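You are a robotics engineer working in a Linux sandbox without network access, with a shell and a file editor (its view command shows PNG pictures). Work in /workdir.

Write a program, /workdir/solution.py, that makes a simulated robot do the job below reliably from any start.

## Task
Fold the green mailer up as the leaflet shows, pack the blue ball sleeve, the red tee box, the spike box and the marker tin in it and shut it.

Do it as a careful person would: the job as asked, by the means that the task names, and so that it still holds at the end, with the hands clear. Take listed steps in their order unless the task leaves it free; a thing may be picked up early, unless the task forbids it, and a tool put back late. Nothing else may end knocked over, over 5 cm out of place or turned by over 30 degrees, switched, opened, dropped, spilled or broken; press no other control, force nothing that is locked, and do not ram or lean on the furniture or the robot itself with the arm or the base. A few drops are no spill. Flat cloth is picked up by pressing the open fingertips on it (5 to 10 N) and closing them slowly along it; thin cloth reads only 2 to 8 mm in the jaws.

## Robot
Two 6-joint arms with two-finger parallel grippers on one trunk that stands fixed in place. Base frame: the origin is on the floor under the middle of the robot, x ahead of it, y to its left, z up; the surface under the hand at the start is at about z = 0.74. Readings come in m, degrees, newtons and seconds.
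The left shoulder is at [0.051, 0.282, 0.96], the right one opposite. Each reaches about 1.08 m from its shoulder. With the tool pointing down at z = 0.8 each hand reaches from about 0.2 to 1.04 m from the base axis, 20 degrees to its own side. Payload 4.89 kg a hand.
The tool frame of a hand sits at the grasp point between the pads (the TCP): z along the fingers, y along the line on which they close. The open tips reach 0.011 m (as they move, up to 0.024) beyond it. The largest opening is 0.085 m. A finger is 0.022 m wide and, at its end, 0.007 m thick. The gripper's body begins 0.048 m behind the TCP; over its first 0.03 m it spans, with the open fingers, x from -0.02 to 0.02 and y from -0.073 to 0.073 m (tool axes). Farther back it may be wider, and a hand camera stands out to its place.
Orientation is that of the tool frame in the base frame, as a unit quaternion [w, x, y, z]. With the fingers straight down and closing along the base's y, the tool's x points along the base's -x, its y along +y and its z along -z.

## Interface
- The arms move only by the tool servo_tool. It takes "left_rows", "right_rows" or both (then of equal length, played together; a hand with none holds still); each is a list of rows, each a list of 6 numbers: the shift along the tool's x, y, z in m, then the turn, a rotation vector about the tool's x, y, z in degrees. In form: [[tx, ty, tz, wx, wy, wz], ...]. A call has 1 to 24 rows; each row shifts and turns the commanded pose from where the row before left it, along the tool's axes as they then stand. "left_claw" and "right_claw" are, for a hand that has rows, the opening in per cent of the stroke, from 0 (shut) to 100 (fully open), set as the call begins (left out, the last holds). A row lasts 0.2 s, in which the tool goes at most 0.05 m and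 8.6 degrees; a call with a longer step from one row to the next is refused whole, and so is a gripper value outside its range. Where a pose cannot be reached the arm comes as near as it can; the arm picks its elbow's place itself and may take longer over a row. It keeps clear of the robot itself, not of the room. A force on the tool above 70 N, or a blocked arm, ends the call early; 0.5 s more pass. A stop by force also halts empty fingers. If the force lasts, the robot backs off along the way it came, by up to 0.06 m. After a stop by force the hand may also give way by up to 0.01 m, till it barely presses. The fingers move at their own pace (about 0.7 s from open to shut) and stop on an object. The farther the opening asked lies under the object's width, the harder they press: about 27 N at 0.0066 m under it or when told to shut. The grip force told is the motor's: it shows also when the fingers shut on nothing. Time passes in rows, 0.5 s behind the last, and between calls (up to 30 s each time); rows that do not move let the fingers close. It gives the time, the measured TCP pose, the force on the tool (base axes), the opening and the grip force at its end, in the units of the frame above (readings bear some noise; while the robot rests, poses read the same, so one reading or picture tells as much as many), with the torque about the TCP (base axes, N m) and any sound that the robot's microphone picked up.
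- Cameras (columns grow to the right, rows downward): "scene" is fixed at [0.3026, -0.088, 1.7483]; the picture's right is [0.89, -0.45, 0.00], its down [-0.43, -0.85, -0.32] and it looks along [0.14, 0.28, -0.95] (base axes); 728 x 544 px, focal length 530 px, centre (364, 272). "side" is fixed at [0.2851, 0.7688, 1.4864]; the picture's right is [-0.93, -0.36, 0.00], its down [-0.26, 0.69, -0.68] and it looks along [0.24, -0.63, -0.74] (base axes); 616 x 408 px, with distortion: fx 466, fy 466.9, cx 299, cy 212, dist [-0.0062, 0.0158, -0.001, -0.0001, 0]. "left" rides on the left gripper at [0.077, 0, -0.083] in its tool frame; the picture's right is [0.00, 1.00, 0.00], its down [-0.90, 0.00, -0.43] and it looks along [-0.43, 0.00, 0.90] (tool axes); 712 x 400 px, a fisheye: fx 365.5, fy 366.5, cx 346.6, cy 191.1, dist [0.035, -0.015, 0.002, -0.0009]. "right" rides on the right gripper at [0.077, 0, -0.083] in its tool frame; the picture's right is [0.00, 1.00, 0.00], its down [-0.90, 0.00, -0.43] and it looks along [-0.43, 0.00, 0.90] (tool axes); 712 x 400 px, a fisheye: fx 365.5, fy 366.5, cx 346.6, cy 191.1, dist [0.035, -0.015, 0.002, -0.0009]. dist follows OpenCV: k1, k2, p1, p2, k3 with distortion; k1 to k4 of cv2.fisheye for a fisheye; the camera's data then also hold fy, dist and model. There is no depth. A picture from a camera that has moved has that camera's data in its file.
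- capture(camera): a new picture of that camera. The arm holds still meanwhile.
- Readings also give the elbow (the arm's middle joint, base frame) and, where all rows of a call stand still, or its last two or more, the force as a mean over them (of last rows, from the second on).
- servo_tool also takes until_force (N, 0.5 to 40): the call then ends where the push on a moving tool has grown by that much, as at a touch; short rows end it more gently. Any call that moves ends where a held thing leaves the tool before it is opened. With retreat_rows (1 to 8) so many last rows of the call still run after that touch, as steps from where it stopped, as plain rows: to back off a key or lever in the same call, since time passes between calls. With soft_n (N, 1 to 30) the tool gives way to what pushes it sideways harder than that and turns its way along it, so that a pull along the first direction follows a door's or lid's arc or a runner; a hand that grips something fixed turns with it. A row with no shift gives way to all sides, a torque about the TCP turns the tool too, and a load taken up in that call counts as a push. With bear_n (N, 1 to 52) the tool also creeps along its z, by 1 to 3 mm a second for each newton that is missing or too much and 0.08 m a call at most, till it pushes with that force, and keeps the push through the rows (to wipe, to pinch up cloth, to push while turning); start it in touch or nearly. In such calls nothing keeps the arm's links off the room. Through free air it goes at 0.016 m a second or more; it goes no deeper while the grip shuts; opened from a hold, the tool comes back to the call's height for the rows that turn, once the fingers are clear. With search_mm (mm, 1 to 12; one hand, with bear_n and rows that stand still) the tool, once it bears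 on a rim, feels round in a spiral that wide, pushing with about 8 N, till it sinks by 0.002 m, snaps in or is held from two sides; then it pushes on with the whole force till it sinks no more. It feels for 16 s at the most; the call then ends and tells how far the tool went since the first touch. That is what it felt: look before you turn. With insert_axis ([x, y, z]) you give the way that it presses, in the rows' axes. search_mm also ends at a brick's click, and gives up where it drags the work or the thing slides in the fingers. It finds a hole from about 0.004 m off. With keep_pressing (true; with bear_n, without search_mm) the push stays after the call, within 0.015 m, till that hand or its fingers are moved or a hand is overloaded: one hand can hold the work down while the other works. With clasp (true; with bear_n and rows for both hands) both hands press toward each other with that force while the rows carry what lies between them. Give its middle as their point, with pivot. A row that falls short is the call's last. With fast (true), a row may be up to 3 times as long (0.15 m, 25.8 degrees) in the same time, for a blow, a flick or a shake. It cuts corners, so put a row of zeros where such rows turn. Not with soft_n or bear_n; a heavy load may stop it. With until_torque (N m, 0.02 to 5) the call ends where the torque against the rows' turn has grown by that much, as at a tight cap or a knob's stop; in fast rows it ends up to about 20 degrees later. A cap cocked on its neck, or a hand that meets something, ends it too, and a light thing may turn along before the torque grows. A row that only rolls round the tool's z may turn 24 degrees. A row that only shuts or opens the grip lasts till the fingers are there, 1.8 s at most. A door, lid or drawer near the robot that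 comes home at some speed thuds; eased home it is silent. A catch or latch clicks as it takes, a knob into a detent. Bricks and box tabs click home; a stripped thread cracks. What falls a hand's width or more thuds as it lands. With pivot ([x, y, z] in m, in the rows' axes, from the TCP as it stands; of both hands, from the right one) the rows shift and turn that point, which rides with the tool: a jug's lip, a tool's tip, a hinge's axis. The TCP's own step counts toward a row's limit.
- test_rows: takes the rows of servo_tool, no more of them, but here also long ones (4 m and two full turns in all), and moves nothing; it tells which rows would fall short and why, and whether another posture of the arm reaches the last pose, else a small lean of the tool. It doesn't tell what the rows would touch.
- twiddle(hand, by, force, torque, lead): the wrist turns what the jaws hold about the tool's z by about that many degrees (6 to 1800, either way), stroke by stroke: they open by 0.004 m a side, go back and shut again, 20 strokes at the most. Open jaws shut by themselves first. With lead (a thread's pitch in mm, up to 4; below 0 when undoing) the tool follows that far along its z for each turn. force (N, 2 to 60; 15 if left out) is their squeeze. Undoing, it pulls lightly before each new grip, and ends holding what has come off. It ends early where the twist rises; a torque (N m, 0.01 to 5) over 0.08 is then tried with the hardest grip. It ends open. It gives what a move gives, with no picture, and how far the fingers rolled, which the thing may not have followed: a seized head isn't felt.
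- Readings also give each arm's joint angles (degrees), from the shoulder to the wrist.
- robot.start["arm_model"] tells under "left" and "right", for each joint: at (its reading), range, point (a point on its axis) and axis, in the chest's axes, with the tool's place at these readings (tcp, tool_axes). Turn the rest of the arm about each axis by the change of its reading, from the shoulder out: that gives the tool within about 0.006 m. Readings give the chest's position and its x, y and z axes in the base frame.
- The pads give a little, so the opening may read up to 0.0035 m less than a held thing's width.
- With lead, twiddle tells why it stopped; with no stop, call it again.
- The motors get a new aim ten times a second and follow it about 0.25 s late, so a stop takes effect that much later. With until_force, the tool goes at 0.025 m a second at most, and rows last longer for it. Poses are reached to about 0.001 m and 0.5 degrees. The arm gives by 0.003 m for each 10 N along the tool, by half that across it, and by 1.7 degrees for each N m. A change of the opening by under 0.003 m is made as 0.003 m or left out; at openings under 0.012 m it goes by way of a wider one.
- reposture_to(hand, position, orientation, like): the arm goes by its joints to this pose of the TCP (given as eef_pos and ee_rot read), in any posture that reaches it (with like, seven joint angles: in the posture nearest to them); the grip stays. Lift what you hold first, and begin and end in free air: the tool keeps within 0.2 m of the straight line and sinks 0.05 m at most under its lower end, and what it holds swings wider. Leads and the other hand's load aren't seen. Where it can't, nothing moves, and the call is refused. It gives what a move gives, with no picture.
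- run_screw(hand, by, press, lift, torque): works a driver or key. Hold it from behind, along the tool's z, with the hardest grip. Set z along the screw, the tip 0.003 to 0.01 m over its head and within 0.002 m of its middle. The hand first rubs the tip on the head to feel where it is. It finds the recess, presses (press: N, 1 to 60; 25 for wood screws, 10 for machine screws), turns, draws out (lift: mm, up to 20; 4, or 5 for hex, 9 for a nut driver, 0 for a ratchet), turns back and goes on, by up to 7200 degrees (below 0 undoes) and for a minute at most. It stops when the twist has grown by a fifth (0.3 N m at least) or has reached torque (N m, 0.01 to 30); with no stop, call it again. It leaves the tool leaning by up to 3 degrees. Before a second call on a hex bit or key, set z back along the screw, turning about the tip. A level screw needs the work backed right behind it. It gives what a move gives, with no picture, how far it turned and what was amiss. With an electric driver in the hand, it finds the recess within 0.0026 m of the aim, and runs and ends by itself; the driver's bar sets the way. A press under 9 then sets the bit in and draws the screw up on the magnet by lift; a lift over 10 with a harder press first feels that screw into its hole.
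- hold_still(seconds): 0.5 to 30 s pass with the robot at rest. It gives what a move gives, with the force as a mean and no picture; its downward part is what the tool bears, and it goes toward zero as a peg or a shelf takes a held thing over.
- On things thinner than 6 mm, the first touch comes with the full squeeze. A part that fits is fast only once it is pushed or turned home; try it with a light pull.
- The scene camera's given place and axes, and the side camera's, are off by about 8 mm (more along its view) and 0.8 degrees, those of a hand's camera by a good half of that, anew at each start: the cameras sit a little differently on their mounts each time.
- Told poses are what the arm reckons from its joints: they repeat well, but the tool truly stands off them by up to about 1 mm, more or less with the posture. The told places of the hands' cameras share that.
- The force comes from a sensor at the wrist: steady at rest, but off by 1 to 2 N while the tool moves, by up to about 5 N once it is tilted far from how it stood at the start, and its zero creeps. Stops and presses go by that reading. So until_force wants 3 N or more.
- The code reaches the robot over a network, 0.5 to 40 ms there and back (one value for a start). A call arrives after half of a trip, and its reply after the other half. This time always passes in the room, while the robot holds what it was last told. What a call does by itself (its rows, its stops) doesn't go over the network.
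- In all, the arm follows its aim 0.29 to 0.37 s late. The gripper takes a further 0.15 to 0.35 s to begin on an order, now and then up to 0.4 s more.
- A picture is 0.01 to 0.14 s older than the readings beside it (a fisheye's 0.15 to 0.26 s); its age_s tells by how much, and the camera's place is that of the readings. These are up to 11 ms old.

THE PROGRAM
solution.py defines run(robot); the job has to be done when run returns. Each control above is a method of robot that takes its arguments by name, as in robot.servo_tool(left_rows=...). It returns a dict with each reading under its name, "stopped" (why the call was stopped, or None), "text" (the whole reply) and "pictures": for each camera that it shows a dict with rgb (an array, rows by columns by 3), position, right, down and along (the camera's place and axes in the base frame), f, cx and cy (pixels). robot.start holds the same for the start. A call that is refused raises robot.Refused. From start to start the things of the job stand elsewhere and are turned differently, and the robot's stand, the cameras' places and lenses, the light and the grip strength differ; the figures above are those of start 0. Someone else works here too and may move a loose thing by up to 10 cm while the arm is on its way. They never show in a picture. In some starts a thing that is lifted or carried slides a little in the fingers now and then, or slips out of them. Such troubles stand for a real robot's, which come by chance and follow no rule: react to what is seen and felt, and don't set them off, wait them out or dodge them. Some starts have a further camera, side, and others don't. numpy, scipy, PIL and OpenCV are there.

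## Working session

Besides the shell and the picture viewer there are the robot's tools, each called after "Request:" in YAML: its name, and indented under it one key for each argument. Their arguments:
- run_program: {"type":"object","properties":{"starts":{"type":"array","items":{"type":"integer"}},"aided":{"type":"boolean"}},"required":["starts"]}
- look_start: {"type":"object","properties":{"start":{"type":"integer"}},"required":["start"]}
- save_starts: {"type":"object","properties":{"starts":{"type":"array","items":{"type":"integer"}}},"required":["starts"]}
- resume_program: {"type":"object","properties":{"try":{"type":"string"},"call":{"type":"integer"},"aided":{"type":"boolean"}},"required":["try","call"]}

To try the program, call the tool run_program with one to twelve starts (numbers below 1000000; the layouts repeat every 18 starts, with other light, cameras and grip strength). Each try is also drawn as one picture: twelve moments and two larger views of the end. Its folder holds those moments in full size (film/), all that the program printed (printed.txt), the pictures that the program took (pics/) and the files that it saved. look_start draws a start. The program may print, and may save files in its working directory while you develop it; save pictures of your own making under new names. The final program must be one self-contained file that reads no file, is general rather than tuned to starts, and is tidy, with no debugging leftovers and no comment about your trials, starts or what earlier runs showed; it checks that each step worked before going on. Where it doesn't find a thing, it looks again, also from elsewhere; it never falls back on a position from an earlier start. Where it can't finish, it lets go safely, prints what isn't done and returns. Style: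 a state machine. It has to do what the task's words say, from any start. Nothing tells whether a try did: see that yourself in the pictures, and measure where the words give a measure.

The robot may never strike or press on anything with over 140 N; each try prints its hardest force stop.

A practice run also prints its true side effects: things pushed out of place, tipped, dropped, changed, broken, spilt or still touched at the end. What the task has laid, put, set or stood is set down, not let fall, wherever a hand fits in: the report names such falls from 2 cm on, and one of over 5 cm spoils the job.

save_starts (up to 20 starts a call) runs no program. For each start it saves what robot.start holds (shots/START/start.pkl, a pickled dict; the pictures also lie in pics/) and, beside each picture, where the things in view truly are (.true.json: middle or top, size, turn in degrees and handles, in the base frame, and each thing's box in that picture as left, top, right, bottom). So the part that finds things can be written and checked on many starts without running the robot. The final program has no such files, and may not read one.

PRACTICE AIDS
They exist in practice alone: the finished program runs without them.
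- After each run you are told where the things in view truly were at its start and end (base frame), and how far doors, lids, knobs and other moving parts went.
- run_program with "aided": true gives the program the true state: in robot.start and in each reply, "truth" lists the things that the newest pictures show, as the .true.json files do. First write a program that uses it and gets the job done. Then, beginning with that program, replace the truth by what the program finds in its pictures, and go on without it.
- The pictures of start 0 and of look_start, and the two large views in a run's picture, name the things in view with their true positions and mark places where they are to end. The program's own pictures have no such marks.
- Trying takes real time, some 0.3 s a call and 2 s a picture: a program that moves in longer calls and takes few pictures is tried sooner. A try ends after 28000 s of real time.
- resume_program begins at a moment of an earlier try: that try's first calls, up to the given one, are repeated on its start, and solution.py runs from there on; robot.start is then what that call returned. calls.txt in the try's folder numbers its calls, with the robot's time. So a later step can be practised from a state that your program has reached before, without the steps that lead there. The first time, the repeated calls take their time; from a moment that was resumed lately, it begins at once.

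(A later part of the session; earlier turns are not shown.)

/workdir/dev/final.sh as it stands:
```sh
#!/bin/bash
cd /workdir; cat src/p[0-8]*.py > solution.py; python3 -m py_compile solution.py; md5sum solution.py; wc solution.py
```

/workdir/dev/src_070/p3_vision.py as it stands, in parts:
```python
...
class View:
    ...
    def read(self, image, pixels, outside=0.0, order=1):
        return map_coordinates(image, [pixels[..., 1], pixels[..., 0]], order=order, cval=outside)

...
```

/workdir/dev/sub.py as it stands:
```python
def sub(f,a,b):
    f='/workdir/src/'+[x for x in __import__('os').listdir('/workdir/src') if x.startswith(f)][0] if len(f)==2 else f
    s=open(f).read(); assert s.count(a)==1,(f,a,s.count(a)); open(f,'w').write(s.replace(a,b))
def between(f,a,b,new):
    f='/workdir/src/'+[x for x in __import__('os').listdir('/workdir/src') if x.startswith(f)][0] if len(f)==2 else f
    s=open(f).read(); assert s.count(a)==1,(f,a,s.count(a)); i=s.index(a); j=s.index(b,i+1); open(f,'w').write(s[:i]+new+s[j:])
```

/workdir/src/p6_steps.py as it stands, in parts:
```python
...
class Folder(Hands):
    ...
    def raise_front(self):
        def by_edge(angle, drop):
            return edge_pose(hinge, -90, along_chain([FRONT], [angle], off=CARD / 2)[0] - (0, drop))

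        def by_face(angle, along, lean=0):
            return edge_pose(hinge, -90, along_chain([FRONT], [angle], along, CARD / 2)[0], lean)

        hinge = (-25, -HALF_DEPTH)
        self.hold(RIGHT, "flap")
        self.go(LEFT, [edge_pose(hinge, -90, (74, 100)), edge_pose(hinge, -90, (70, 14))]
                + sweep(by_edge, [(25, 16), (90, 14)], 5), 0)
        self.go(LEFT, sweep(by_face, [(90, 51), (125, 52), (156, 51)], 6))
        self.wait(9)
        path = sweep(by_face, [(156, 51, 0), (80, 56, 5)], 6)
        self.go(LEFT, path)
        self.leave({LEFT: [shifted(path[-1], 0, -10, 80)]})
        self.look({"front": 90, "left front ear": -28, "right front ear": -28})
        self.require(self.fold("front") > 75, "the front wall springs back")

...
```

Request:
run_program:
  starts: [198,118,146]
  aided: true

```text
start 198: the program ran to its end; ended at 122 s after 84 calls; force stops 0; side effects: prize box right inner is still touched; picture: runs/074_start198/film.png
truly, at the start (base frame, m): green mailer middle [0.405, 0.245, 0.741], turned -118.0 degrees; blue ball sleeve middle [0.54, -0.038, 0.772], turned -6.0 degrees; green mailer inside top [0.408, 0.243, 0.743], turned -118.0 degrees; red tee box middle [0.531, -0.115, 0.76], turned -6.0 degrees; spike box middle [0.478, -0.187, 0.762], turned -6.0 degrees; marker tin middle [0.568, -0.197, 0.759], turned -6.0 degrees; prize goods board middle [0.531, -0.115, 0.744], turned -6.0 degrees; green mailer left lid wing middle [0.616, 0.263, 0.741], turned to 0.0 degrees (shut 90.0, open 0.0); green mailer lid middle [0.563, 0.162, 0.741], turned to -0.0 degrees (shut 90.0, open 0.0); green mailer left back ear middle [0.54, 0.312, 0.741], turned to 0.0 degrees (shut 90.0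, open 0.0); green mailer tuck flap middle [0.638, 0.122, 0.741], turned to -0.0 degrees (shut 90.0, open 0.0); green mailer back wall middle [0.484, 0.203, 0.741], turned to -0.0 degrees (shut 90.0, open 0.0); green mailer left outer wall middle [0.467, 0.364, 0.741], turned to -0.0 degrees (shut 90.0, open 0.0); green mailer right lid wing middle [0.509, 0.06, 0.741], turned to 0.0 degrees (shut 90.0, open 0.0); mailer leaflet middle [0.903, 0.221, 0.873], turned -99.0 degrees; green mailer left wall top middle [0.484, 0.396, 0.741], turned to 0.0 degrees (shut 90.0, open 0.0)
truly, at the end (base frame, m): green mailer middle [0.472, 0.246, 0.742], turned -120.0 degrees; blue ball sleeve middle [0.54, -0.038, 0.772], turned -6.0 degrees; green mailer inside top [0.475, 0.244, 0.743], turned -120.0 degrees; red tee box middle [0.531, -0.115, 0.76], turned -6.0 degrees; spike box middle [0.478, -0.187, 0.762], turned -6.0 degrees; marker tin middle [0.568, -0.197, 0.759], turned -6.0 degrees; green mailer right inner wall middle [0.367, 0.066, 0.741], turned to 0.3 degrees (shut 90.0, open 0.0); green mailer right wall top middle [0.385, 0.098, 0.741], turned to -0.3 degrees (shut 90.0, open 0.0); green mailer right outer wall middle [0.404, 0.129, 0.741], turned to -0.0 degrees (shut 90.0, open 0.0); green mailer right front ear middle [0.356, 0.172, 0.773], turned to -12.4 degrees (shut 90.0, open 0.0); green mailer right back ear middle [0.483, 0.097, 0.757], turned to 0.1 degrees (shut 90.0, open 0.0); green mailer left front ear middle [0.479, 0.383, 0.773], turned to -12.4 degrees (shut 90.0, open 0.0); green mailer left inner wall middle [0.576, 0.425, 0.742], turned to 0.1 degrees (shut 90.0, open 0.0); green mailer right lid wing middle [0.555, 0.064, 0.801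], turned to 0.2 degrees (shut 90.0, open 0.0); green mailer left wall top middle [0.558, 0.394, 0.742], turned to 0.1 degrees (shut 90.0, open 0.0); green mailer left outer wall middle [0.539, 0.362, 0.741], turned to -0.0 degrees (shut 90.0, open 0.0)
truly, parts that move: green mailer left lid wing turns from 90 (shut) to 0 (open) degrees: 0 at the start, 0 to 0.1 on the way, 0.1 at the end; green mailer lid turns from 90 (shut) to 0 (open) degrees: -0 at the start, -0 to 0.3 on the way, 0.3 at the end; green mailer left back ear turns from 90 (shut) to 0 (open) degrees: 0 at the start, 0 to 0.1 on the way, 0.1 at the end; green mailer tuck flap turns from 90 (shut) to 0 (open) degrees: -0 at the start, -0 to -0 on the way, -0 at the end; green mailer back wall turns from 90 (shut) to 0 (open) degrees: -0 at the start, -0 to 67.8 on the way, 28.9 at the end; green mailer left outer wall turns from 90 (shut) to 0 (open) degrees: -0 at the start, -0 to 2.2 on the way, -0 at the end; green mailer right lid wing turns from 90 (shut) to 0 (open) degrees: 0 at the start, 0 to 0.3 on the way, 0.2 at the end; green mailer left wall top turns from 90 (shut) to 0 (open) degrees: 0 at the start, 0 to 0.1 on the way, 0.1 at the end

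start 118: the program ran to its end; ended at 122 s after 85 calls; force stops 0; side effects: prize box right inner is still touched; picture: runs/074_start118/film.png
truly, at the start (base frame, m): green mailer middle [0.714, 0.184, 0.741], turned -117.0 degrees; blue ball sleeve middle [0.801, -0.135, 0.772], turned -75.0 degrees; green mailer inside top [0.717, 0.182, 0.743], turned -117.0 degrees; red tee box middle [0.726, -0.155, 0.76], turned -75.0 degrees; spike box middle [0.64, -0.131, 0.762], turned -75.0 degrees; marker tin middle [0.663, -0.219, 0.759], turned -75.0 degrees; prize goods board middle [0.726, -0.155, 0.744], turned -75.0 degrees; green mailer front wall middle [0.634, 0.225, 0.741], turned to 0.0 degrees (shut 90.0, open 0.0); green mailer right front ear middle [0.579, 0.115, 0.741], turned to -0.0 degrees (shut 90.0, open 0.0); green mailer right outer wall middle [0.653, 0.064, 0.741], turned to -0.0 degrees (shut 90.0, open 0.0); green mailer left front ear middle [0.69, 0.334, 0.741], turned to -0.0 degrees (shut 90.0, open 0.0); green mailer right inner wall middle [0.62, -0.001, 0.741], turned to 0.0 degrees (shut 90.0, open 0.0); green mailer back wall middle [0.794, 0.143, 0.741], turned to -0.0 degrees (shut 90.0, open 0.0); green mailer right wall top middle [0.636, 0.031, 0.741], turned to 0.0 degrees (shut 90.0, open 0.0); green mailer left outer wall middle [0.774, 0.304, 0.741], turned to -0.0 degrees (shut 90.0, open 0.0); green mailer right back ear middle [0.737, 0.035, 0.741], turned to 0.0 degrees (shut 90.0, open 0.0)
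truly, at the end (base frame, m): green mailer middle [0.615, 0.222, 0.742], turned -103.0 degrees; blue ball sleeve middle [0.801, -0.135, 0.772], turned -75.0 degrees; green mailer inside top [0.619, 0.221, 0.743], turned -103.0 degrees; red tee box middle [0.726, -0.155, 0.76], turned -75.0 degrees; spike box middle [0.64, -0.131, 0.762], turned -75.0 degrees; marker tin middle [0.663, -0.219, 0.759], turned -75.0 degrees; green mailer right inner wall middle [0.567, 0.02, 0.741], turned to 0.4 degrees (shut 90.0, open 0.0); green mailer right wall top middle [0.575, 0.055, 0.741], turned to -0.4 degrees (shut 90.0, open 0.0); green mailer right outer wall middle [0.584, 0.091, 0.741], turned to -0.0 degrees (shut 90.0, open 0.0); green mailer right front ear middle [0.525, 0.118, 0.773], turned to -12.1 degrees (shut 90.0, open 0.0); green mailer right back ear middle [0.669, 0.083, 0.757], turned to 0.1 degrees (shut 90.0, open 0.0); green mailer left front ear middle [0.582, 0.355, 0.773], turned to -12.1 degrees (shut 90.0, open 0.0); green mailer left inner wall middle [0.663, 0.424, 0.742], turned to -0.0 degrees (shut 90.0, open 0.0); green mailer right lid wing middle [0.747, 0.073, 0.801], turned to 0.2 degrees (shut 90.0, open 0.0); green mailer left wall top middle [0.654, 0.388, 0.742], turned to 0.2 degrees (shut 90.0, open 0.0); green mailer left outer wall middle [0.646, 0.353, 0.742], turned to -0.0 degrees (shut 90.0, open 0.0)
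truly, parts that move: green mailer front wall turns from 90 (shut) to 0 (open) degrees: 0 at the start, 0 to 148.1 on the way, 87.6 at the end; green mailer right front ear turns from 90 (shut) to 0 (open) degrees: -0 at the start, -27.8 to 0.1 on the way, -12.1 at the end; green mailer right outer wall turns from 90 (shut) to 0 (open) degrees: -0 at the start, -0.3 to 2.2 on the way, -0 at the end; green mailer left front ear turns from 90 (shut) to 0 (open) degrees: -0 at the start, -27.8 to -0 on the way, -12.1 at the end; green mailer right inner wall turns from 90 (shut) to 0 (open) degrees: 0 at the start, 0 to 0.7 on the way, 0.4 at the end; green mailer back wall turns from 90 (shut) to 0 (open) degrees: -0 at the start, -0 to 68.5 on the way, 29.3 at the end; green mailer right wall top turns from 90 (shut) to 0 (open) degrees: 0 at the start, -0.4 to 0.2 on the way, -0.4 at the end; green mailer left outer wall turns from 90 (shut) to 0 (open) degrees: -0 at the start, -0 to 1.7 on the way, -0 at the end

start 146: the program ran to its end; ended at 149 s after 115 calls; force stops 0; side effects: prize box right inner is still touched; picture: runs/074_start146/film.png
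truly, at the start (base frame, m): green mailer middle [0.414, 0.205, 0.741], turned -100.0 degrees; blue ball sleeve middle [0.503, -0.124, 0.772], turned -77.0 degrees; green mailer inside top [0.418, 0.205, 0.743], turned -100.0 degrees; red tee box middle [0.427, -0.142, 0.76], turned -77.0 degrees; spike box middle [0.342, -0.116, 0.762], turned -77.0 degrees; marker tin middle [0.363, -0.204, 0.759], turned -77.0 degrees; mailer leaflet middle [0.836, 0.23, 0.873], turned -76.0 degrees; green mailer left lid wing middle [0.61, 0.287, 0.741], turned to 0.0 degrees (shut 90.0, open 0.0); green mailer tuck flap middle [0.673, 0.159, 0.741], turned to -0.0 degrees (shut 90.0, open 0.0); green mailer lid middle [0.59, 0.174, 0.741], turned to -0.0 degrees (shut 90.0, open 0.0); green mailer left back ear middle [0.523, 0.311, 0.741], turned to 0.0 degrees (shut 90.0, open 0.0); green mailer back wall middle [0.503, 0.19, 0.741], turned to -0.0 degrees (shut 90.0, open 0.0); green mailer right lid wing middle [0.57, 0.062, 0.741], turned to 0.0 degrees (shut 90.0, open 0.0); green mailer left outer wall middle [0.438, 0.338, 0.741], turned to -0.0 degrees (shut 90.0, open 0.0); green mailer right back ear middle [0.48, 0.069, 0.741], turned to 0.0 degrees (shut 90.0, open 0.0); green mailer left wall top middle [0.444, 0.374, 0.741], turned to 0.0 degrees (shut 90.0, open 0.0)
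truly, at the end (base frame, m): green mailer middle [0.457, 0.208, 0.741], turned -126.0 degrees; blue ball sleeve middle [0.503, -0.124, 0.772], turned -77.0 degrees; green mailer inside top [0.461, 0.206, 0.743], turned -126.0 degrees; red tee box middle [0.427, -0.142, 0.76], turned -77.0 degrees; spike box middle [0.342, -0.116, 0.762], turned -77.0 degrees; marker tin middle [0.363, -0.204, 0.759], turned -77.0 degrees; green mailer right inner wall middle [0.335, 0.041, 0.741], turned to 0.4 degrees (shut 90.0, open 0.0); green mailer right wall top middle [0.356, 0.07, 0.741], turned to -0.4 degrees (shut 90.0, open 0.0); green mailer right outer wall middle [0.378, 0.1, 0.741], turned to -0.0 degrees (shut 90.0, open 0.0); green mailer right front ear middle [0.334, 0.148, 0.773], turned to -14.1 degrees (shut 90.0, open 0.0); green mailer right back ear middle [0.453, 0.06, 0.757], turned to 0.1 degrees (shut 90.0, open 0.0); green mailer left front ear middle [0.478, 0.344, 0.773], turned to -14.1 degrees (shut 90.0, open 0.0); green mailer left inner wall middle [0.58, 0.376, 0.742], turned to 0.2 degrees (shut 90.0, open 0.0); green mailer right lid wing middle [0.521, 0.02, 0.801], turned to 0.3 degrees (shut 90.0, open 0.0); green mailer left wall top middle [0.559, 0.347, 0.742], turned to -0.2 degrees (shut 90.0, open 0.0); green mailer left outer wall middle [0.537, 0.317, 0.742], turned to 0.0 degrees (shut 90.0, open 0.0)
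truly, parts that move: green mailer left lid wing turns from 90 (shut) to 0 (open) degrees: 0 at the start, 0 to 0.1 on the way, 0.1 at the end; green mailer tuck flap turns from 90 (shut) to 0 (open) degrees: -0 at the start, -0 to -0 on the way, -0 at the end; green mailer lid turns from 90 (shut) to 0 (open) degrees: -0 at the start, -0 to 0.4 on the way, 0.4 at the end; green mailer left back ear turns from 90 (shut) to 0 (open) degrees: 0 at the start, 0 to 0.1 on the way, 0 at the end; green mailer back wall turns from 90 (shut) to 0 (open) degrees: -0 at the start, -0 to 69.2 on the way, 29.5 at the end; green mailer right lid wing turns from 90 (shut) to 0 (open) degrees: 0 at the start, 0 to 0.3 on the way, 0.3 at the end; green mailer left outer wall turns from 90 (shut) to 0 (open) degrees: -0 at the start, -0 to 1.8 on the way, 0 at the end; green mailer right back ear turns from 90 (shut) to 0 (open) degrees: 0 at the start, 0 to 0.1 on the way, 0.1 at the end
crease the back: the mailer has been moved
```

```bash
cd /workdir; for d in runs/074*; do echo $d; grep -B7 -A40 "===== raise the front wall" $d/log.txt | cut -c1-170; done
```

```text
runs/074_start118
#66 t87 press R(194.7 0.6 4.5) F(1.5 -2.3 15.4) w85.5 Rou=-0 | -1 1 1 y0 t0 (l4)
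#67 t88 press R(194.7 0.6 4.3) F(2.6 -3.8 21.1) w85.5 | -1 1 2 y0 t0 (l3)
#68 t89 press R(194.7 0.6 4.2) F(3.2 -3.8 23.5) w85.5 | -1 1 2 y0 t0 (l3)
#69 t92 release L(24.8 -56.1 41.9) F(-0.3 0.2 -0.5) w64.4 fr=61 | -1 1 2 y0 t0 (r24)
#70 t93 leave L(24.7 -78.4 111.9) F(-0.1 0.4 -0.7) w64.0 fr=51 | -1 1 2 y0 t0 (r23)
#71 t95 leave L(204.6 -14.3 179.8) F(0.2 1.6 0.1) w85.3 | -1 1 2 y0 t0 (r24)
   LOOK v7 err (0.7 0.9 0.1) seen 0.91
===== raise the front wall #75 t96
#76 t102 raise_front L(-25.8 -68.4 52.2) F(0.2 -3.2 -0.3) w0.0 fr=90 | -1 1 3 y-1 t1 (r24)
#77 t105 raise_front L(-25.5 -21.8 32.5) F(0.4 -10.3 23.0) w0.0 fr=142 Lfrea=-8 Rfrea=-8 | -1 8 1 y-2 t0 (r21)
#79 t116 raise_front L(-25.5 -77.3 55.1) F(-0.5 0.7 0.6) w0.0 fr=88 Lfrea=-12 Rfrea=-12 | -1 8 2 y-2 t0 (r23)
#80 t118 leave L(-25.9 -87.3 135.0) F(0.1 1.3 -0.3) w0.0 | -1 8 2 y-2 t0 (r21)
#81 t120 leave L(204.8 -14.7 180.3) F(0.0 1.5 0.4) w85.3 | -1 8 2 y-2 t0 (r23)
   LOOK v8 err (1.8 0.8 0.0) seen 0.92
===== raise the back wall #85 t122
END t122
runs/074_start146
#96 t115 press R(194.8 -0.0 9.3) F(-0.6 0.2 0.3) w85.2 | -3 2 2 y-1 t0
#97 t117 press R(195.2 -0.1 5.2) F(4.4 -0.2 20.2) w85.6 Rou=-0 | -3 2 2 y-1 t0
#98 t118 press R(195.1 -0.0 5.2) F(4.1 -0.2 20.9) w85.6 | -3 2 2 y-1 t0 (l6)
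#99 t120 release L(25.8 -56.0 41.7) F(0.1 -0.6 -0.1) w64.0 fr=61 | -3 2 2 y-1 t0 (r21)
#100 t121 leave L(25.6 -77.5 111.6) F(0.0 0.4 0.1) w63.6 fr=51 | -3 2 2 y-1 t0 (r22)
#101 t123 leave L(205.4 -12.7 180.1) F(-1.7 -0.3 1.5) w85.2 | -3 2 2 y-1 t0 (r25)
   LOOK v10 err (0.9 0.8 0.1) seen 0.93
===== raise the front wall #105 t124
#106 t130 raise_front L(-24.9 -69.4 51.3) F(1.1 -2.7 0.1) w0.0 fr=90 | -1 -0 3 y-0 t0 (r24)
#107 t133 raise_front L(-24.4 -23.3 32.2) F(-0.1 -13.6 25.7) w0.0 fr=143 Lfrea=-10 Rfrea=-10 | -1 5 1 y-1 t0 (r22)
#109 t144 raise_front L(-24.9 -78.5 55.5) F(0.3 0.9 0.8) w0.0 fr=88 Lfrea=-14 Rfrea=-14 | -1 5 2 y-1 t0 (r23)
#110 t145 leave L(-24.8 -88.1 135.4) F(0.1 0.1 0.6) w0.0 | -1 5 2 y-1 t0 (r22)
#111 t148 leave L(204.6 -14.9 180.3) F(-1.1 -0.2 1.5) w85.2 | -1 5 1 y-1 t0 (r23)
   LOOK v11 err (0.9 0.7 0.2) seen 0.95
===== raise the back wall #115 t149
END t149
runs/074_start198
#65 t86 press R(195.3 -0.3 9.2) F(-0.3 0.4 0.3) w85.1 | -2 1 2 y-0 t0 (l5)
#66 t88 press R(195.0 0.3 5.1) F(4.5 -0.1 18.8) w85.6 Rou=-0 | -2 1 1 y-0 t0 (l3)
#67 t89 press R(195.0 0.3 5.0) F(5.2 -0.3 22.2) w85.6 | -2 1 1 y-0 t0 (l4)
#68 t92 release L(26.0 -55.7 43.5) F(-0.3 -0.4 -1.3) w64.9 fr=61 Lou=0 | -2 1 2 y-0 t0 (r23)
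#69 t94 leave L(25.4 -77.5 111.9) F(-0.4 -0.0 -0.8) w64.9 fr=51 | -2 1 2 y-0 t0 (r23)
#70 t96 leave L(206.4 -14.8 179.4) F(1.0 -0.7 -0.8) w85.1 | -2 1 2 y-0 t0 (r23)
   LOOK v7 err (-0.8 -0.8 -0.3) seen 0.93
===== raise the front wall #74 t96
#75 t102 raise_front L(-24.3 -68.1 51.7) F(0.5 -2.1 -1.3) w0.0 fr=89 | 0 1 3 y0 t1 (r22)
#76 t106 raise_front L(-23.7 -21.7 32.3) F(-1.0 -12.7 24.7) w0.0 fr=143 Lfrea=-9 Rfrea=-10 | 0 7 1 y-1 t0 (r21)
#78 t117 raise_front L(-24.4 -77.0 55.0) F(-0.3 0.3 -1.0) w0.0 fr=88 Lfrea=-12 Rfrea=-12 | 0 7 2 y-1 t0 (r21)
#79 t118 leave L(-24.2 -87.5 135.6) F(0.2 0.1 -0.9) w0.0 | 0 7 2 y-1 t0 (r21)
#80 t121 leave L(206.0 -14.4 179.6) F(0.7 0.3 -0.4) w85.1 | -0 7 2 y-1 t0 (r22)
   LOOK v8 err (-1.0 -0.9 -0.3) seen 0.91
===== raise the back wall #84 t122
END t122
```

```bash
cd /workdir; for d in runs/069* runs/065*; do awk '/===== raise the back wall/{exit} /raise_front/{l=$0} END{print substr(l,1,130)}' $d/log.txt; done; grep -h "front wall turns" -o runs/069*/*.txt | head -1;  grep -h -A0 "square_walls" runs/069*/log.txt | grep -o "fr=[0-9]*" | tr '\n' ' '
```

```text
#132 t188 raise_front L(30.4 -78.6 55.9) F(0.2 0.6 -0.4) w0.0 fr=90 Lfrea=-18 Rfrea=-18 | 0 2 2 y-0 t0 (r23)
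#169 t234 raise_front L(29.7 -79.0 56.5) F(-0.2 0.5 0.1) w0.0 fr=88 Lfrea=-13 Rfrea=-13 | 0 -0 2 y0 t0 (r24)
#88 t110 raise_front L(30.7 -78.3 55.9) F(-0.3 0.7 0.0) w0.0 fr=88 Lfrea=-13 Rfrea=-13 | 1 1 2 y0 t0 (r26)
#90 t117 raise_front L(30.9 -77.9 54.6) F(0.1 -0.1 -0.4) w0.0 fr=89 Lfrea=-17 Rfrea=-17 | -1 1 2 y0 t0 (r23)
#142 t182 raise_front L(28.5 -80.4 54.2) F(0.1 -0.0 0.3) w0.0 fr=89 Lfrea=-17 Rfrea=-17 | 1 1 2 y0 t0 (r23)
#92 t121 raise_front L(30.7 -77.0 55.0) F(0.5 0.5 0.5) w0.0 fr=88 Lfrea=-12 Rfrea=-12 | 0 2 2 y-0 t0 (r24)
#69 t92 raise_front L(30.8 -77.8 55.1) F(-0.4 -0.8 -0.6) w0.0 fr=89 Lfrea=-18 Rfrea=-18 | 1 -0 2 y-0 t0 (r22)
#92 t115 raise_front L(30.7 -78.0 55.4) F(-0.4 1.3 0.7) w0.0 fr=88 Lfrea=-13 Rfrea=-13 | -0 2 2 y0 t0 (r22)
#107 t144 raise_front L(29.6 -78.8 55.5) F(0.5 0.3 0.9) w0.0 fr=89 Lfrea=-14 Rfrea=-14 | -2 0 2 y-0 t0 (r24)
#179 t253 raise_front L(30.4 -79.6 54.1) F(0.2 0.2 -0.2) w0.0 fr=90 Lfrea=-19 Rfrea=-19 | -1 -0 2 y0 t0 (r25)
#70 t92 raise_front L(30.4 -77.8 55.1) F(0.3 -0.5 -0.5) w0.0 fr=88 Lfrea=-14 Rfrea=-14 | 0 2 2 y0 t0 (r22)
#70 t96 raise_front L(30.1 -76.8 54.9) F(0.2 0.8 0.2) w0.0 fr=88 Lfrea=-14 Rfrea=-14 | -1 2 2 y-1 t0 (r21)
#89 t120 raise_front L(30.4 -78.1 55.4) F(0.2 0.5 -0.6) w0.0 fr=89 Lfrea=-16 Rfrea=-16 | 0 2 2 y-0 t0 (r23)
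#90 t115 raise_front L(30.7 -77.5 55.5) F(-0.3 1.6 0.8) w0.0 fr=88 Lfrea=-12 Rfrea=-12 | -1 0 2 y-1 t0 (r24)
#89 t110 raise_front L(30.1 -78.2 55.8) F(-0.6 0.4 -0.2) w0.0 fr=89 Lfrea=-14 Rfrea=-14 | 0 2 2 y1 t0 (r24)
#90 t114 raise_front L(31.0 -77.1 55.1) F(-0.4 0.6 -0.3) w0.0 fr=90 Lfrea=-18 Rfrea=-18 | -0 1 2 y0 t0 (r22)
#89 t115 raise_front L(30.5 -77.8 55.7) F(0.3 0.7 -0.6) w0.0 fr=88 Lfrea=-15 Rfrea=-15 | -0 1 2 y0 t0 (r23)
#89 t114 raise_front L(31.1 -77.5 55.4) F(-0.3 0.8 0.1) w0.0 fr=90 Lfrea=-19 Rfrea=-19 | 0 -0 2 y-0 t0 (r24)
#91 t122 raise_front L(31.5 -77.3 55.1) F(1.2 -0.7 -0.4) w0.0 fr=89 Lfrea=-15 Rfrea=-15 | -3 2 2 y1 t0 (r24)
#147 t177 raise_front L(30.5 -78.3 55.0) F(-0.1 0.9 0.1) w0.0 fr=88 Lfrea=-14 Rfrea=-14 | 1 2 2 y-0 t0 (r24)
#90 t119 raise_front L(29.7 -78.3 55.4) F(0.1 0.2 -0.2) w0.0 fr=88 Lfrea=-13 Rfrea=-13 | 0 2 2 y-0 t0 (r25)
fr=92 fr=90 fr=92 fr=89 fr=92 fr=88 fr=92 fr=90 fr=92 fr=90 fr=92 fr=88 fr=92 fr=90 fr=92 fr=89 fr=92 fr=89 fr=92 fr=90 fr=92 fr=89 fr=92 fr=89 
```

```bash
cd /workdir; python3 - <<'E'
exec(open('dev/sub.py').read())
sub('p6','[(90, 51), (125, 52), (156, 51)]','[(90, 51), (125, 52), (157, 53)]')
sub('p6','[(156, 51, 0), (80, 56, 5)]','[(157, 53, 0), (80, 56, 5)]')
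E
grep -B1 "grip slipped" runs/*/log.txt | grep "#" | cut -c1-200; grep -h "^!!" runs/06[1-9]*/log.txt | cut -c1-100 | sed 's/row [0-9]*/row N/; s/[0-9.]* mm/X mm/' | sort | uniq -c | sort -rn | head -40
```

```text
runs/061_start111/log.txt-#340 t530 pick R(268.1 244.6 115.1) F(-0.3 -0.5 -0.2) w38.0 | -0 -1 1 y-0 t0 stopped in row 3 (right hand): the held thing left the tool; the commanded pose is now the measur
runs/063_start116/log.txt-#370 t587 pick R(379.3 207.2 115.7) F(-0.1 -0.2 0.1) w36.4 | 1 0 1 y0 t0 stopped in row 3 (right hand): the held thing left the tool; the commanded pose is now the measured o
runs/063_start116/log.txt-#421 t651 put R(-24.3 -31.1 116.5) F(-0.2 -0.5 -0.4) w31.8 | 1 1 1 y1 t0 stopped in row 7 (right hand): the held thing left the tool; the commanded pose is now the measured o
runs/063_start119/log.txt-#430 t650 put R(-34.3 -17.7 92.1) F(-0.7 -0.1 0.2) w31.2 | -2 2 1 y0 t0 stopped in row 8 (right hand): the held thing left the tool; the commanded pose is now the measured on
runs/063_start120/log.txt-#473 t701 put R(-33.5 -17.5 68.0) F(-0.0 -0.2 0.2) w30.7 | 0 2 1 y0 t0 stopped in row 3 (right hand): the held thing left the tool; the commanded pose is now the measured one
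runs/065_start126/log.txt-#354 t541 put R(240.8 18.0 117.5) F(1.3 0.1 -0.2) w37.2 | 0 1 1 y-0 t0 (l3) stopped in row 7 (right hand): the held thing left the tool; the commanded pose is now the measure
runs/065_start126/log.txt-#442 t645 pick R(325.7 331.9 117.9) F(0.7 0.7 -0.2) w37.6 | -1 1 1 y-0 t0 (l3) stopped in row 3 (right hand): the held thing left the tool; the commanded pose is now the meas
runs/069_start127/log.txt-#419 t652 put R(275.7 -27.0 117.8) F(0.0 0.0 0.3) w32.3 | -1 1 1 y0 t0 heard: thud stopped in row 6 (right hand): the held thing left the tool; the commanded pose is now the 
runs/069_start149/log.txt-#307 t489 pick R(506.6 17.4 117.3) F(0.3 -0.2 -0.2) w35.2 | 1 2 1 y0 t0 stopped in row 3 (right hand): the held thing left the tool; the commanded pose is now the measured on
runs/069_start150/log.txt-#321 t529 pick R(386.4 61.0 116.8) F(-0.6 0.1 -0.3) w36.7 | -0 -1 1 y0 t0 stopped in row 3 (right hand): the held thing left the tool; the commanded pose is now the measured 
     25 !! The mailer is folded, packed and shut.
     20 !! raise the front wall: stopped in row N (right hand): the force on the tool passed its limit at 70
      8 !! while recovering: the mailer has been moved
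      6 !! crease the back: the edge slips off the fingers
      5 !! raise the back wall: a pose is out of reach
      4 !! tee box: the tee box is no longer there
      4 !! tee box: the grip slipped
      4 !! spike box: the fingers land on the spike box
      4 !! latch the left wall: the tabs of the left wall do not click home
      4 !! fold the left wing: a pose is out of reach
      4 !! ball sleeve: the grip slipped
      3 !! spike box: the spike box does not go down
      3 !! latch the right wall: the right wall does not close
      3 !! latch the left wall: it did not hold
      2 !! square the walls: a wall leans outward
      2 !! raise the front wall: the mailer has been moved
      2 !! raise the back wall: the fingers closed to X mm in place of 3
      2 !! place the tray: a pose is out of reach
      2 !! place the blank: stopped in row N (left hand): the force on the tool passed its limit at 70 N (th
      2 !! marker tin: the grip slipped
      2 !! lift the left wall: the edge slips off the fingers
      1 !! while recovering: stopped in row N (left hand): the force on the tool passed its limit at 70 N (t
      1 !! spike box: the mailer has been moved
      1 !! raise the front wall: the fingers closed to X mm in place of 3
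      1 !! raise the front wall: stopped in row N (right hand): the force on the tool passed its limit at 7
      1 !! raise the front wall: stopped in row N (left hand): the force on the tool passed its limit at 70
      1 !! push the sleeve back: there is no room for the fingers beside a prize
      1 !! open the lid: a pose is out of reach
      1 !! marker tin: the marker tin is no longer there
      1 !! marker tin: the fingers land on the marker tin
      1 !! lift the right wall: the edge slips off the fingers
      1 !! lift the left wall: the fingers find no edge
      1 !! latch the right wall: stopped in row N (left hand): the force on the tool passed its limit at 70 
      1 !! latch the left wall: the left wall does not close
      1 !! fold the right wing: a pose is out of reach
      1 !! fold the right front ear: the mailer has been moved
      1 !! fold the left wing: the mailer is not to be seen
      1 !! fold the left back ear: the mailer has been moved
      1 !! crease the back: the mailer has been moved
```

```bash
cd /workdir; for s in 116 119 120; do echo "== $s"; awk '/===== tee box/{p=1} /===== fold the/{if(p&&seen)exit} p{print; seen=1}' runs/063_start$s/log.txt | grep -v "as_far_as\|leave\|mounts" | cut -c1-190 | head -32; done
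```

```text
== 116
===== tee box #406 t630
#407 t635 pick R(298.0 250.5 121.4) F(-0.5 -0.7 0.0) w57.7 | 1 0 1 y0 t0
#408 t636 pick R(297.9 250.5 121.5) F(-0.3 -0.7 0.1) w57.7 | 1 0 1 y0 t0
#412 t639 pick R(298.5 252.7 60.1) F(-0.3 0.1 0.3) w57.7 | 1 0 1 y0 t0
#413 t641 pick R(298.7 252.9 27.9) F(-0.2 -0.9 0.3) w57.7 | 1 0 1 y0 t0
#414 t643 grip R(298.6 252.9 25.0) F(0.1 -0.4 0.3) w39.5 | 1 0 1 y0 t0
#415 t644 pick R(298.3 253.2 118.5) F(-0.2 -0.2 -0.6) w39.5 | 1 0 1 y0 t0
   PICKED tee box (298.6 252.6 0.0) 30 9
   TRUE tee box (300.2 253.8 114.0) yaw 30 tilt 0
#416 t647 put R(239.8 -60.0 118.7) F(-0.5 -0.0 -0.4) w39.5 | 1 0 1 y0 t0
   LOOK v38 err (-1.1 -1.1 -0.5) seen 0.84 ba=83/89 fr=97/89 li=-13/-24
#421 t651 put R(-24.3 -31.1 116.5) F(-0.2 -0.5 -0.4) w31.8 | 1 1 1 y1 t0 stopped in row 7 (right hand): the held thing left the tool; the commanded pose is now the measured one
!! tee box: the grip slipped
===== RECOVER tee box
   LOOK v39 err (-1.6 -0.9 -0.3) seen 0.88 ba=83/89 fr=97/89 li=-13/-24
===== place the tray #432 t660
===== tee box #432 t660
#433 t664 pick R(299.0 253.9 121.1) F(-0.4 -1.0 0.2) w58.1 | 1 0 1 y0 t0
#434 t666 pick R(298.5 254.2 120.8) F(-0.0 -0.3 0.1) w58.1 | 1 0 1 y0 t0
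!! tee box: the tee box is no longer there
===== RECOVER tee box
   LOOK v41 err (-1.5 -1.1 -0.1) seen 0.87 ba=83/89 fr=97/89 li=-13/-24
===== place the tray #448 t675
===== tee box #448 t675
#451 t682 views_from L(174.6 -174.6 330.2) F(0.7 1.2 -1.1) w85.1 R(580.2 418.1 329.4) F(-1.4 -0.8 1.1) w85.1 | 1 1 1 y0 t0
   CHART v42 err (-1.5 -1.1 -0.1) seen 0.87 ba=83/89 fr=97/89 li=-13/-24
#458 t691 pick R(240.3 -12.1 121.4) F(-0.2 -0.4 0.6) w58.1 | 1 1 1 y0 t0
#459 t693 pick R(36.6 -12.6 121.7) F(-0.3 -0.2 0.2) w58.1 | 1 1 1 y0 t0
!! tee box: the tee box is no longer there
===== RECOVER tee box
   LOOK v44 err (-1.6 -0.9 -0.2) seen 0.87 ba=83/89 fr=97/89 li=-13/-24
===== place the tray #473 t703
== 119
===== tee box #415 t630
#416 t636 pick R(314.1 174.9 121.3) F(-0.8 0.1 0.2) w58.4 | -2 1 1 y0 t0 (l3)
#417 t636 pick R(314.0 175.0 121.5) F(-0.9 -0.1 0.5) w58.4 | -2 1 1 y0 t0
#421 t639 pick R(316.8 176.7 59.9) F(-0.2 -0.0 0.3) w58.4 | -2 1 1 y0 t0
#422 t641 pick R(316.8 176.5 28.2) F(-0.5 0.7 0.6) w58.4 | -2 1 1 y0 t0
#423 t643 grip R(316.8 176.6 24.9) F(-0.0 0.7 3.1) w39.6 | -2 1 1 y0 t0
#424 t644 pick R(316.8 176.6 118.6) F(-0.6 0.1 -0.5) w39.6 | -2 1 1 y0 t0
   PICKED tee box (316.3 177.9 0.0) 40 9
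   TRUE tee box (316.0 176.6 114.0) yaw 39 tilt 0
#425 t646 put R(239.8 -61.4 117.9) F(-0.2 1.0 -0.3) w39.6 | -2 1 1 y0 t0
   LOOK v39 err (1.4 -1.2 -0.1) seen 0.91 tu=48/54
#430 t650 put R(-34.3 -17.7 92.1) F(-0.7 -0.1 0.2) w31.2 | -2 2 1 y0 t0 stopped in row 8 (right hand): the held thing left the tool; the commanded pose is now the measured one
!! tee box: the grip slipped
===== RECOVER tee box
   LOOK v40 err (1.6 -0.9 0.0) seen 0.90 tu=48/54
===== place the tray #441 t659
===== tee box #441 t659
#442 t664 pick R(315.9 177.4 122.2) F(-0.9 0.4 0.1) w58.0 | -2 1 1 y0 t0 (l3)
#443 t665 pick R(315.8 177.3 122.1) F(-1.1 0.1 -0.3) w58.0 | -2 1 1 y0 t0 (l3)
!! tee box: the tee box is no longer there
===== RECOVER tee box
   LOOK v42 err (1.7 -0.9 0.0) seen 0.91 tu=47/54
===== place the tray #457 t674
===== tee box #457 t674
#460 t681 views_from L(234.0 -167.9 330.0) F(1.2 -1.1 -1.5) w85.2 R(557.5 373.5 330.9) F(0.0 0.9 0.0) w84.8 | -2 1 1 y0 t0
   CHART v43 err (1.7 -0.9 0.0) seen 0.91 tu=47/54
#467 t689 pick R(239.8 -29.9 121.8) F(-0.3 0.9 0.1) w58.0 | -2 1 1 y0 t0 (l3)
#468 t691 pick R(-40.6 -29.9 121.4) F(-0.4 -0.0 -0.7) w58.0 | -2 1 1 y0 t0
!! tee box: the tee box is no longer there
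===== RECOVER tee box
   LOOK v45 err (1.6 -0.9 0.0) seen 0.91 tu=47/54
===== place the tray #482 t704
== 120
===== tee box #457 t681
#458 t684 pick R(330.6 163.5 122.1) F(0.4 -0.4 -0.3) w58.5 | -0 1 1 y0 t0
#459 t685 pick R(330.4 163.7 122.2) F(0.2 -0.7 0.0) w58.5 | -0 1 1 y0 t0
#463 t687 pick R(330.8 165.8 60.4) F(-0.1 0.1 0.8) w58.5 | -0 1 1 y0 t0
#464 t689 pick R(330.8 165.7 27.7) F(0.0 -0.6 0.7) w58.5 | -0 1 1 y0 t0
#465 t691 grip R(330.9 165.7 24.3) F(0.3 -0.8 1.1) w39.5 | -0 1 1 y0 t0
#466 t692 pick R(330.8 165.9 118.7) F(0.1 -0.4 -0.2) w39.5 | -0 1 1 y0 t0
   PICKED tee box (330.3 165.6 0.0) 60 9
   TRUE tee box (331.2 166.0 114.0) yaw 60 tilt 0
#467 t696 put R(239.9 -59.3 119.2) F(0.2 -0.3 0.2) w39.5 | -0 1 1 y0 t0
   LOOK v39 err (-0.2 -2.2 -0.1) seen 0.93 fr=96/90
#472 t700 put R(-34.5 -17.9 93.0) F(0.3 -0.7 0.1) w39.5 | 0 2 1 y0 t0
#473 t701 put R(-33.5 -17.5 68.0) F(-0.0 -0.2 0.2) w30.7 | 0 2 1 y0 t0 stopped in row 3 (right hand): the held thing left the tool; the commanded pose is now the measured one
!! tee box: the grip slipped
===== RECOVER tee box
   LOOK v40 err (0.1 -1.9 0.1) seen 0.96 fr=96/90
===== place the tray #484 t710
END t710
```

```bash
cd /workdir; dev/final.sh; sed -n '/def raise_front/,/def raise_back/p' solution.py
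```

```text
96bcf2a63bed7f56c709707019eef9a6  solution.py
 1749 10263 85816 solution.py
    def raise_front(self):
        def by_edge(angle, drop):
            return edge_pose(hinge, -90, along_chain([FRONT], [angle], off=CARD / 2)[0] - (0, drop))

        def by_face(angle, along, lean=0):
            return edge_pose(hinge, -90, along_chain([FRONT], [angle], along, CARD / 2)[0], lean)

        hinge = (-25, -HALF_DEPTH)
        self.hold(RIGHT, "flap")
        self.go(LEFT, [edge_pose(hinge, -90, (74, 100)), edge_pose(hinge, -90, (70, 14))]
                + sweep(by_edge, [(25, 16), (90, 14)], 5), 0)
        self.go(LEFT, sweep(by_face, [(90, 51), (125, 52), (157, 53)], 6))
        self.wait(9)
        path = sweep(by_face, [(157, 53, 0), (80, 56, 5)], 6)
        self.go(LEFT, path)
        self.leave({LEFT: [shifted(path[-1], 0, -10, 80)]})
        self.look({"front": 90, "left front ear": -28, "right front ear": -28})
        self.require(self.fold("front") > 75, "the front wall springs back")

    def raise_back(self):
```

Request:
run_program:
  starts: [200,202,203,204,205,206,209,210,211,213,214,215]

```text
start 200: the program ran to its end; ended at 766 s after 482 calls; force stops 0; side effects: none; picture: runs/075_start200/film.png
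truly, at the start (base frame, m): green mailer middle [0.414, 0.205, 0.741], turned -100.0 degrees; blue ball sleeve middle [0.503, -0.124, 0.772], turned -77.0 degrees; green mailer inside top [0.418, 0.205, 0.743], turned -100.0 degrees; red tee box middle [0.427, -0.142, 0.76], turned -77.0 degrees; spike box middle [0.342, -0.116, 0.762], turned -77.0 degrees; marker tin middle [0.363, -0.204, 0.759], turned -77.0 degrees; prize goods board middle [0.427, -0.142, 0.744], turned -77.0 degrees; mailer leaflet middle [0.836, 0.23, 0.873], turned -76.0 degrees; green mailer left lid wing middle [0.61, 0.287, 0.741], turned to 0.0 degrees (shut 90.0, open 0.0); green mailer lid middle [0.59, 0.174, 0.741], turned to -0.0 degrees (shut 90.0, open 0.0); green mailer tuck flap middle [0.673, 0.159, 0.741], turned to -0.0 degrees (shut 90.0, open 0.0); green mailer left back ear middle [0.523, 0.311, 0.741], turned to 0.0 degrees (shut 90.0, open 0.0); green mailer back wall middle [0.503, 0.19, 0.741], turned to -0.0 degrees (shut 90.0, open 0.0); green mailer right lid wing middle [0.57, 0.062, 0.741], turned to 0.0 degrees (shut 90.0, open 0.0); green mailer left outer wall middle [0.438, 0.338, 0.741], turned to -0.0 degrees (shut 90.0, open 0.0); green mailer right back ear middle [0.48, 0.069, 0.741], turned to 0.0 degrees (shut 90.0, open 0.0)
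truly, at the end (base frame, m): green mailer middle [0.48, 0.282, 0.741], turned -99.0 degrees; blue ball sleeve middle [0.51, 0.277, 0.766], turned -99.0 degrees; green mailer inside top [0.483, 0.282, 0.743], turned -99.0 degrees; red tee box middle [0.464, 0.319, 0.78], turned -101.0 degrees; spike box middle [0.463, 0.331, 0.756], turned -98.0 degrees; marker tin middle [0.454, 0.262, 0.753], turned -77.0 degrees; green mailer left wall top middle [0.494, 0.379, 0.809], turned to 84.5 degrees (shut 90.0, open 0.0); green mailer right wall top middle [0.465, 0.186, 0.809], turned to 88.0 degrees (shut 90.0, open 0.0); green mailer left outer wall middle [0.495, 0.382, 0.775], turned to 89.6 degrees (shut 90.0, open 0.0); green mailer right outer wall middle [0.464, 0.182, 0.775], turned to 89.6 degrees (shut 90.0, open 0.0); green mailer left lid wing middle [0.495, 0.369, 0.781], turned to 92.2 degrees (shut 90.0, open 0.0); green mailer left front ear middle [0.463, 0.383, 0.774], turned to 89.5 degrees (shut 90.0, open 0.0); green mailer left inner wall middle [0.494, 0.375, 0.776], turned to 94.8 degrees (shut 90.0, open 0.0); green mailer right lid wing middle [0.468, 0.195, 0.781], turned to 92.6 degrees (shut 90.0, open 0.0); green mailer right front ear middle [0.433, 0.191, 0.774], turned to 89.5 degrees (shut 90.0, open 0.0); green mailer right inner wall middle [0.465, 0.189, 0.776], turned to 91.4 degrees (shut 90.0, open 0.0)
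truly, parts that move: green mailer left lid wing turns from 90 (shut) to 0 (open) degrees: 0 at the start, 0 to 155.5 on the way, 92.2 at the end; green mailer lid turns from 90 (shut) to 0 (open) degrees: -0 at the start, -47 to 91.5 on the way, 91.5 at the end; green mailer tuck flap turns from 90 (shut) to 0 (open) degrees: -0 at the start, -38.5 to 121.2 on the way, 88.1 at the end; green mailer left back ear turns from 90 (shut) to 0 (open) degrees: 0 at the start, -14.1 to 152.5 on the way, 89.5 at the end; green mailer back wall turns from 90 (shut) to 0 (open) degrees: -0 at the start, -0 to 149 on the way, 90.9 at the end; green mailer right lid wing turns from 90 (shut) to 0 (open) degrees: 0 at the start, 0 to 156.3 on the way, 92.6 at the end; green mailer left outer wall turns from 90 (shut) to 0 (open) degrees: -0 at the start, -0 to 90.2 on the way, 89.6 at the end; green mailer right back ear turns from 90 (shut) to 0 (open) degrees: 0 at the start, -31 to 155.7 on the way, 89.5 at the end
The mailer is folded, packed and shut.

start 202: the program ran to its end; ended at 808 s after 487 calls; force stops 0; side effects: none; picture: runs/075_start202/film.png
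truly, at the start (base frame, m): green mailer middle [0.429, 0.252, 0.741], turned -90.0 degrees; blue ball sleeve middle [0.549, -0.045, 0.772], turned -19.0 degrees; green mailer inside top [0.433, 0.252, 0.743], turned -90.0 degrees; red tee box middle [0.524, -0.119, 0.76], turned -19.0 degrees; spike box middle [0.457, -0.178, 0.762], turned -19.0 degrees; marker tin middle [0.543, -0.207, 0.759], turned -19.0 degrees; prize goods board middle [0.524, -0.119, 0.744], turned -19.0 degrees; mailer leaflet middle [0.863, 0.317, 0.873], turned -69.0 degrees; green mailer left lid wing middle [0.607, 0.367, 0.741], turned to 0.0 degrees (shut 90.0, open 0.0); green mailer tuck flap middle [0.692, 0.253, 0.741], turned to -0.0 degrees (shut 90.0, open 0.0); green mailer lid middle [0.608, 0.253, 0.741], turned to -0.0 degrees (shut 90.0, open 0.0); green mailer left back ear middle [0.517, 0.375, 0.741], turned to 0.0 degrees (shut 90.0, open 0.0); green mailer back wall middle [0.519, 0.252, 0.741], turned to -0.0 degrees (shut 90.0, open 0.0); green mailer right inner wall middle [0.43, 0.044, 0.741], turned to 0.0 degrees (shut 90.0, open 0.0); green mailer right lid wing middle [0.608, 0.138, 0.741], turned to 0.0 degrees (shut 90.0, open 0.0); green mailer right wall top middle [0.43, 0.081, 0.741], turned to 0.0 degrees (shut 90.0, open 0.0)
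truly, at the end (base frame, m): green mailer middle [0.486, 0.323, 0.741], turned -92.0 degrees; blue ball sleeve middle [0.517, 0.322, 0.766], turned 88.0 degrees; green mailer inside top [0.49, 0.323, 0.743], turned -92.0 degrees; red tee box middle [0.466, 0.359, 0.78], turned 88.0 degrees; spike box middle [0.465, 0.37, 0.756], turned -91.0 degrees; marker tin middle [0.467, 0.299, 0.753], turned -18.0 degrees; green mailer right wall top middle [0.482, 0.225, 0.809], turned to 88.3 degrees (shut 90.0, open 0.0); green mailer left wall top middle [0.49, 0.421, 0.809], turned to 89.7 degrees (shut 90.0, open 0.0); green mailer right outer wall middle [0.482, 0.222, 0.775], turned to 89.6 degrees (shut 90.0, open 0.0); green mailer left outer wall middle [0.49, 0.424, 0.775], turned to 89.6 degrees (shut 90.0, open 0.0); green mailer left lid wing middle [0.491, 0.412, 0.781], turned to 91.8 degrees (shut 90.0, open 0.0); green mailer right front ear middle [0.45, 0.227, 0.774], turned to 89.5 degrees (shut 90.0, open 0.0); green mailer right lid wing middle [0.484, 0.235, 0.781], turned to 93.6 degrees (shut 90.0, open 0.0); green mailer left front ear middle [0.458, 0.422, 0.774], turned to 89.5 degrees (shut 90.0, open 0.0); green mailer right inner wall middle [0.482, 0.229, 0.776], turned to 91.0 degrees (shut 90.0, open 0.0); green mailer left inner wall middle [0.489, 0.417, 0.776], turned to 89.6 degrees (shut 90.0, open 0.0)
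truly, parts that move: green mailer left lid wing turns from 90 (shut) to 0 (open) degrees: 0 at the start, 0 to 154.7 on the way, 91.8 at the end; green mailer tuck flap turns from 90 (shut) to 0 (open) degrees: -0 at the start, -38.1 to 123.2 on the way, 88.2 at the end; green mailer lid turns from 90 (shut) to 0 (open) degrees: -0 at the start, -47.4 to 91.4 on the way, 91.4 at the end; green mailer left back ear turns from 90 (shut) to 0 (open) degrees: 0 at the start, -13.1 to 154.3 on the way, 89.5 at the end; green mailer back wall turns from 90 (shut) to 0 (open) degrees: -0 at the start, -0 to 148.5 on the way, 91 at the end; green mailer right inner wall turns from 90 (shut) to 0 (open) degrees: 0 at the start, 0 to 101.5 on the way, 91 at the end; green mailer right lid wing turns from 90 (shut) to 0 (open) degrees: 0 at the start, 0 to 157.7 on the way, 93.6 at the end; green mailer right wall top turns from 90 (shut) to 0 (open) degrees: 0 at the start, -0.6 to 97.4 on the way, 88.3 at the end
The mailer is folded, packed and shut.

start 203: the program ran to its end; ended at 757 s after 446 calls; force stops 0; side effects: none; picture: runs/075_start203/film.png
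truly, at the start (base frame, m): green mailer middle [0.448, 0.218, 0.741], turned -102.0 degrees; blue ball sleeve middle [0.356, -0.271, 0.772], turned 88.0 degrees; green mailer inside top [0.452, 0.217, 0.743], turned -102.0 degrees; red tee box middle [0.434, -0.274, 0.76], turned 88.0 degrees; spike box middle [0.509, -0.322, 0.762], turned 88.0 degrees; marker tin middle [0.513, -0.231, 0.759], turned 88.0 degrees; green mailer lid middle [0.623, 0.182, 0.741], turned to -0.0 degrees (shut 90.0, open 0.0); green mailer back wall middle [0.537, 0.2, 0.741], turned to -0.0 degrees (shut 90.0, open 0.0); green mailer left lid wing middle [0.646, 0.294, 0.741], turned to 0.0 degrees (shut 90.0, open 0.0); green mailer tuck flap middle [0.706, 0.165, 0.741], turned to -0.0 degrees (shut 90.0, open 0.0); green mailer left back ear middle [0.56, 0.32, 0.741], turned to 0.0 degrees (shut 90.0, open 0.0); green mailer right lid wing middle [0.6, 0.07, 0.741], turned to 0.0 degrees (shut 90.0, open 0.0); green mailer right back ear middle [0.511, 0.08, 0.741], turned to 0.0 degrees (shut 90.0, open 0.0); green mailer left outer wall middle [0.475, 0.35, 0.741], turned to -0.0 degrees (shut 90.0, open 0.0); green mailer left wall top middle [0.483, 0.386, 0.741], turned to 0.0 degrees (shut 90.0, open 0.0); green mailer right outer wall middle [0.421, 0.086, 0.741], turned to -0.0 degrees (shut 90.0, open 0.0)
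truly, at the end (base frame, m): green mailer middle [0.471, 0.219, 0.741], turned -104.0 degrees; blue ball sleeve middle [0.501, 0.211, 0.766], turned 76.0 degrees; green mailer inside top [0.475, 0.219, 0.743], turned -104.0 degrees; red tee box middle [0.459, 0.257, 0.78], turned 76.0 degrees; spike box middle [0.464, 0.268, 0.756], turned 77.0 degrees; marker tin middle [0.445, 0.2, 0.753], turned 87.0 degrees; green mailer left wall top middle [0.495, 0.314, 0.808], turned to 90.7 degrees (shut 90.0, open 0.0); green mailer right wall top middle [0.447, 0.125, 0.809], turned to 89.7 degrees (shut 90.0, open 0.0); green mailer left outer wall middle [0.495, 0.317, 0.775], turned to 89.6 degrees (shut 90.0, open 0.0); green mailer right outer wall middle [0.446, 0.121, 0.775], turned to 89.6 degrees (shut 90.0, open 0.0); green mailer left lid wing middle [0.494, 0.305, 0.781], turned to 93.2 degrees (shut 90.0, open 0.0); green mailer left front ear middle [0.464, 0.322, 0.774], turned to 89.5 degrees (shut 90.0, open 0.0); green mailer right front ear middle [0.416, 0.133, 0.774], turned to 89.5 degrees (shut 90.0, open 0.0); green mailer left inner wall middle [0.494, 0.311, 0.775], turned to 88.7 degrees (shut 90.0, open 0.0); green mailer right lid wing middle [0.451, 0.134, 0.781], turned to 93.2 degrees (shut 90.0, open 0.0); green mailer right inner wall middle [0.448, 0.128, 0.776], turned to 89.7 degrees (shut 90.0, open 0.0)
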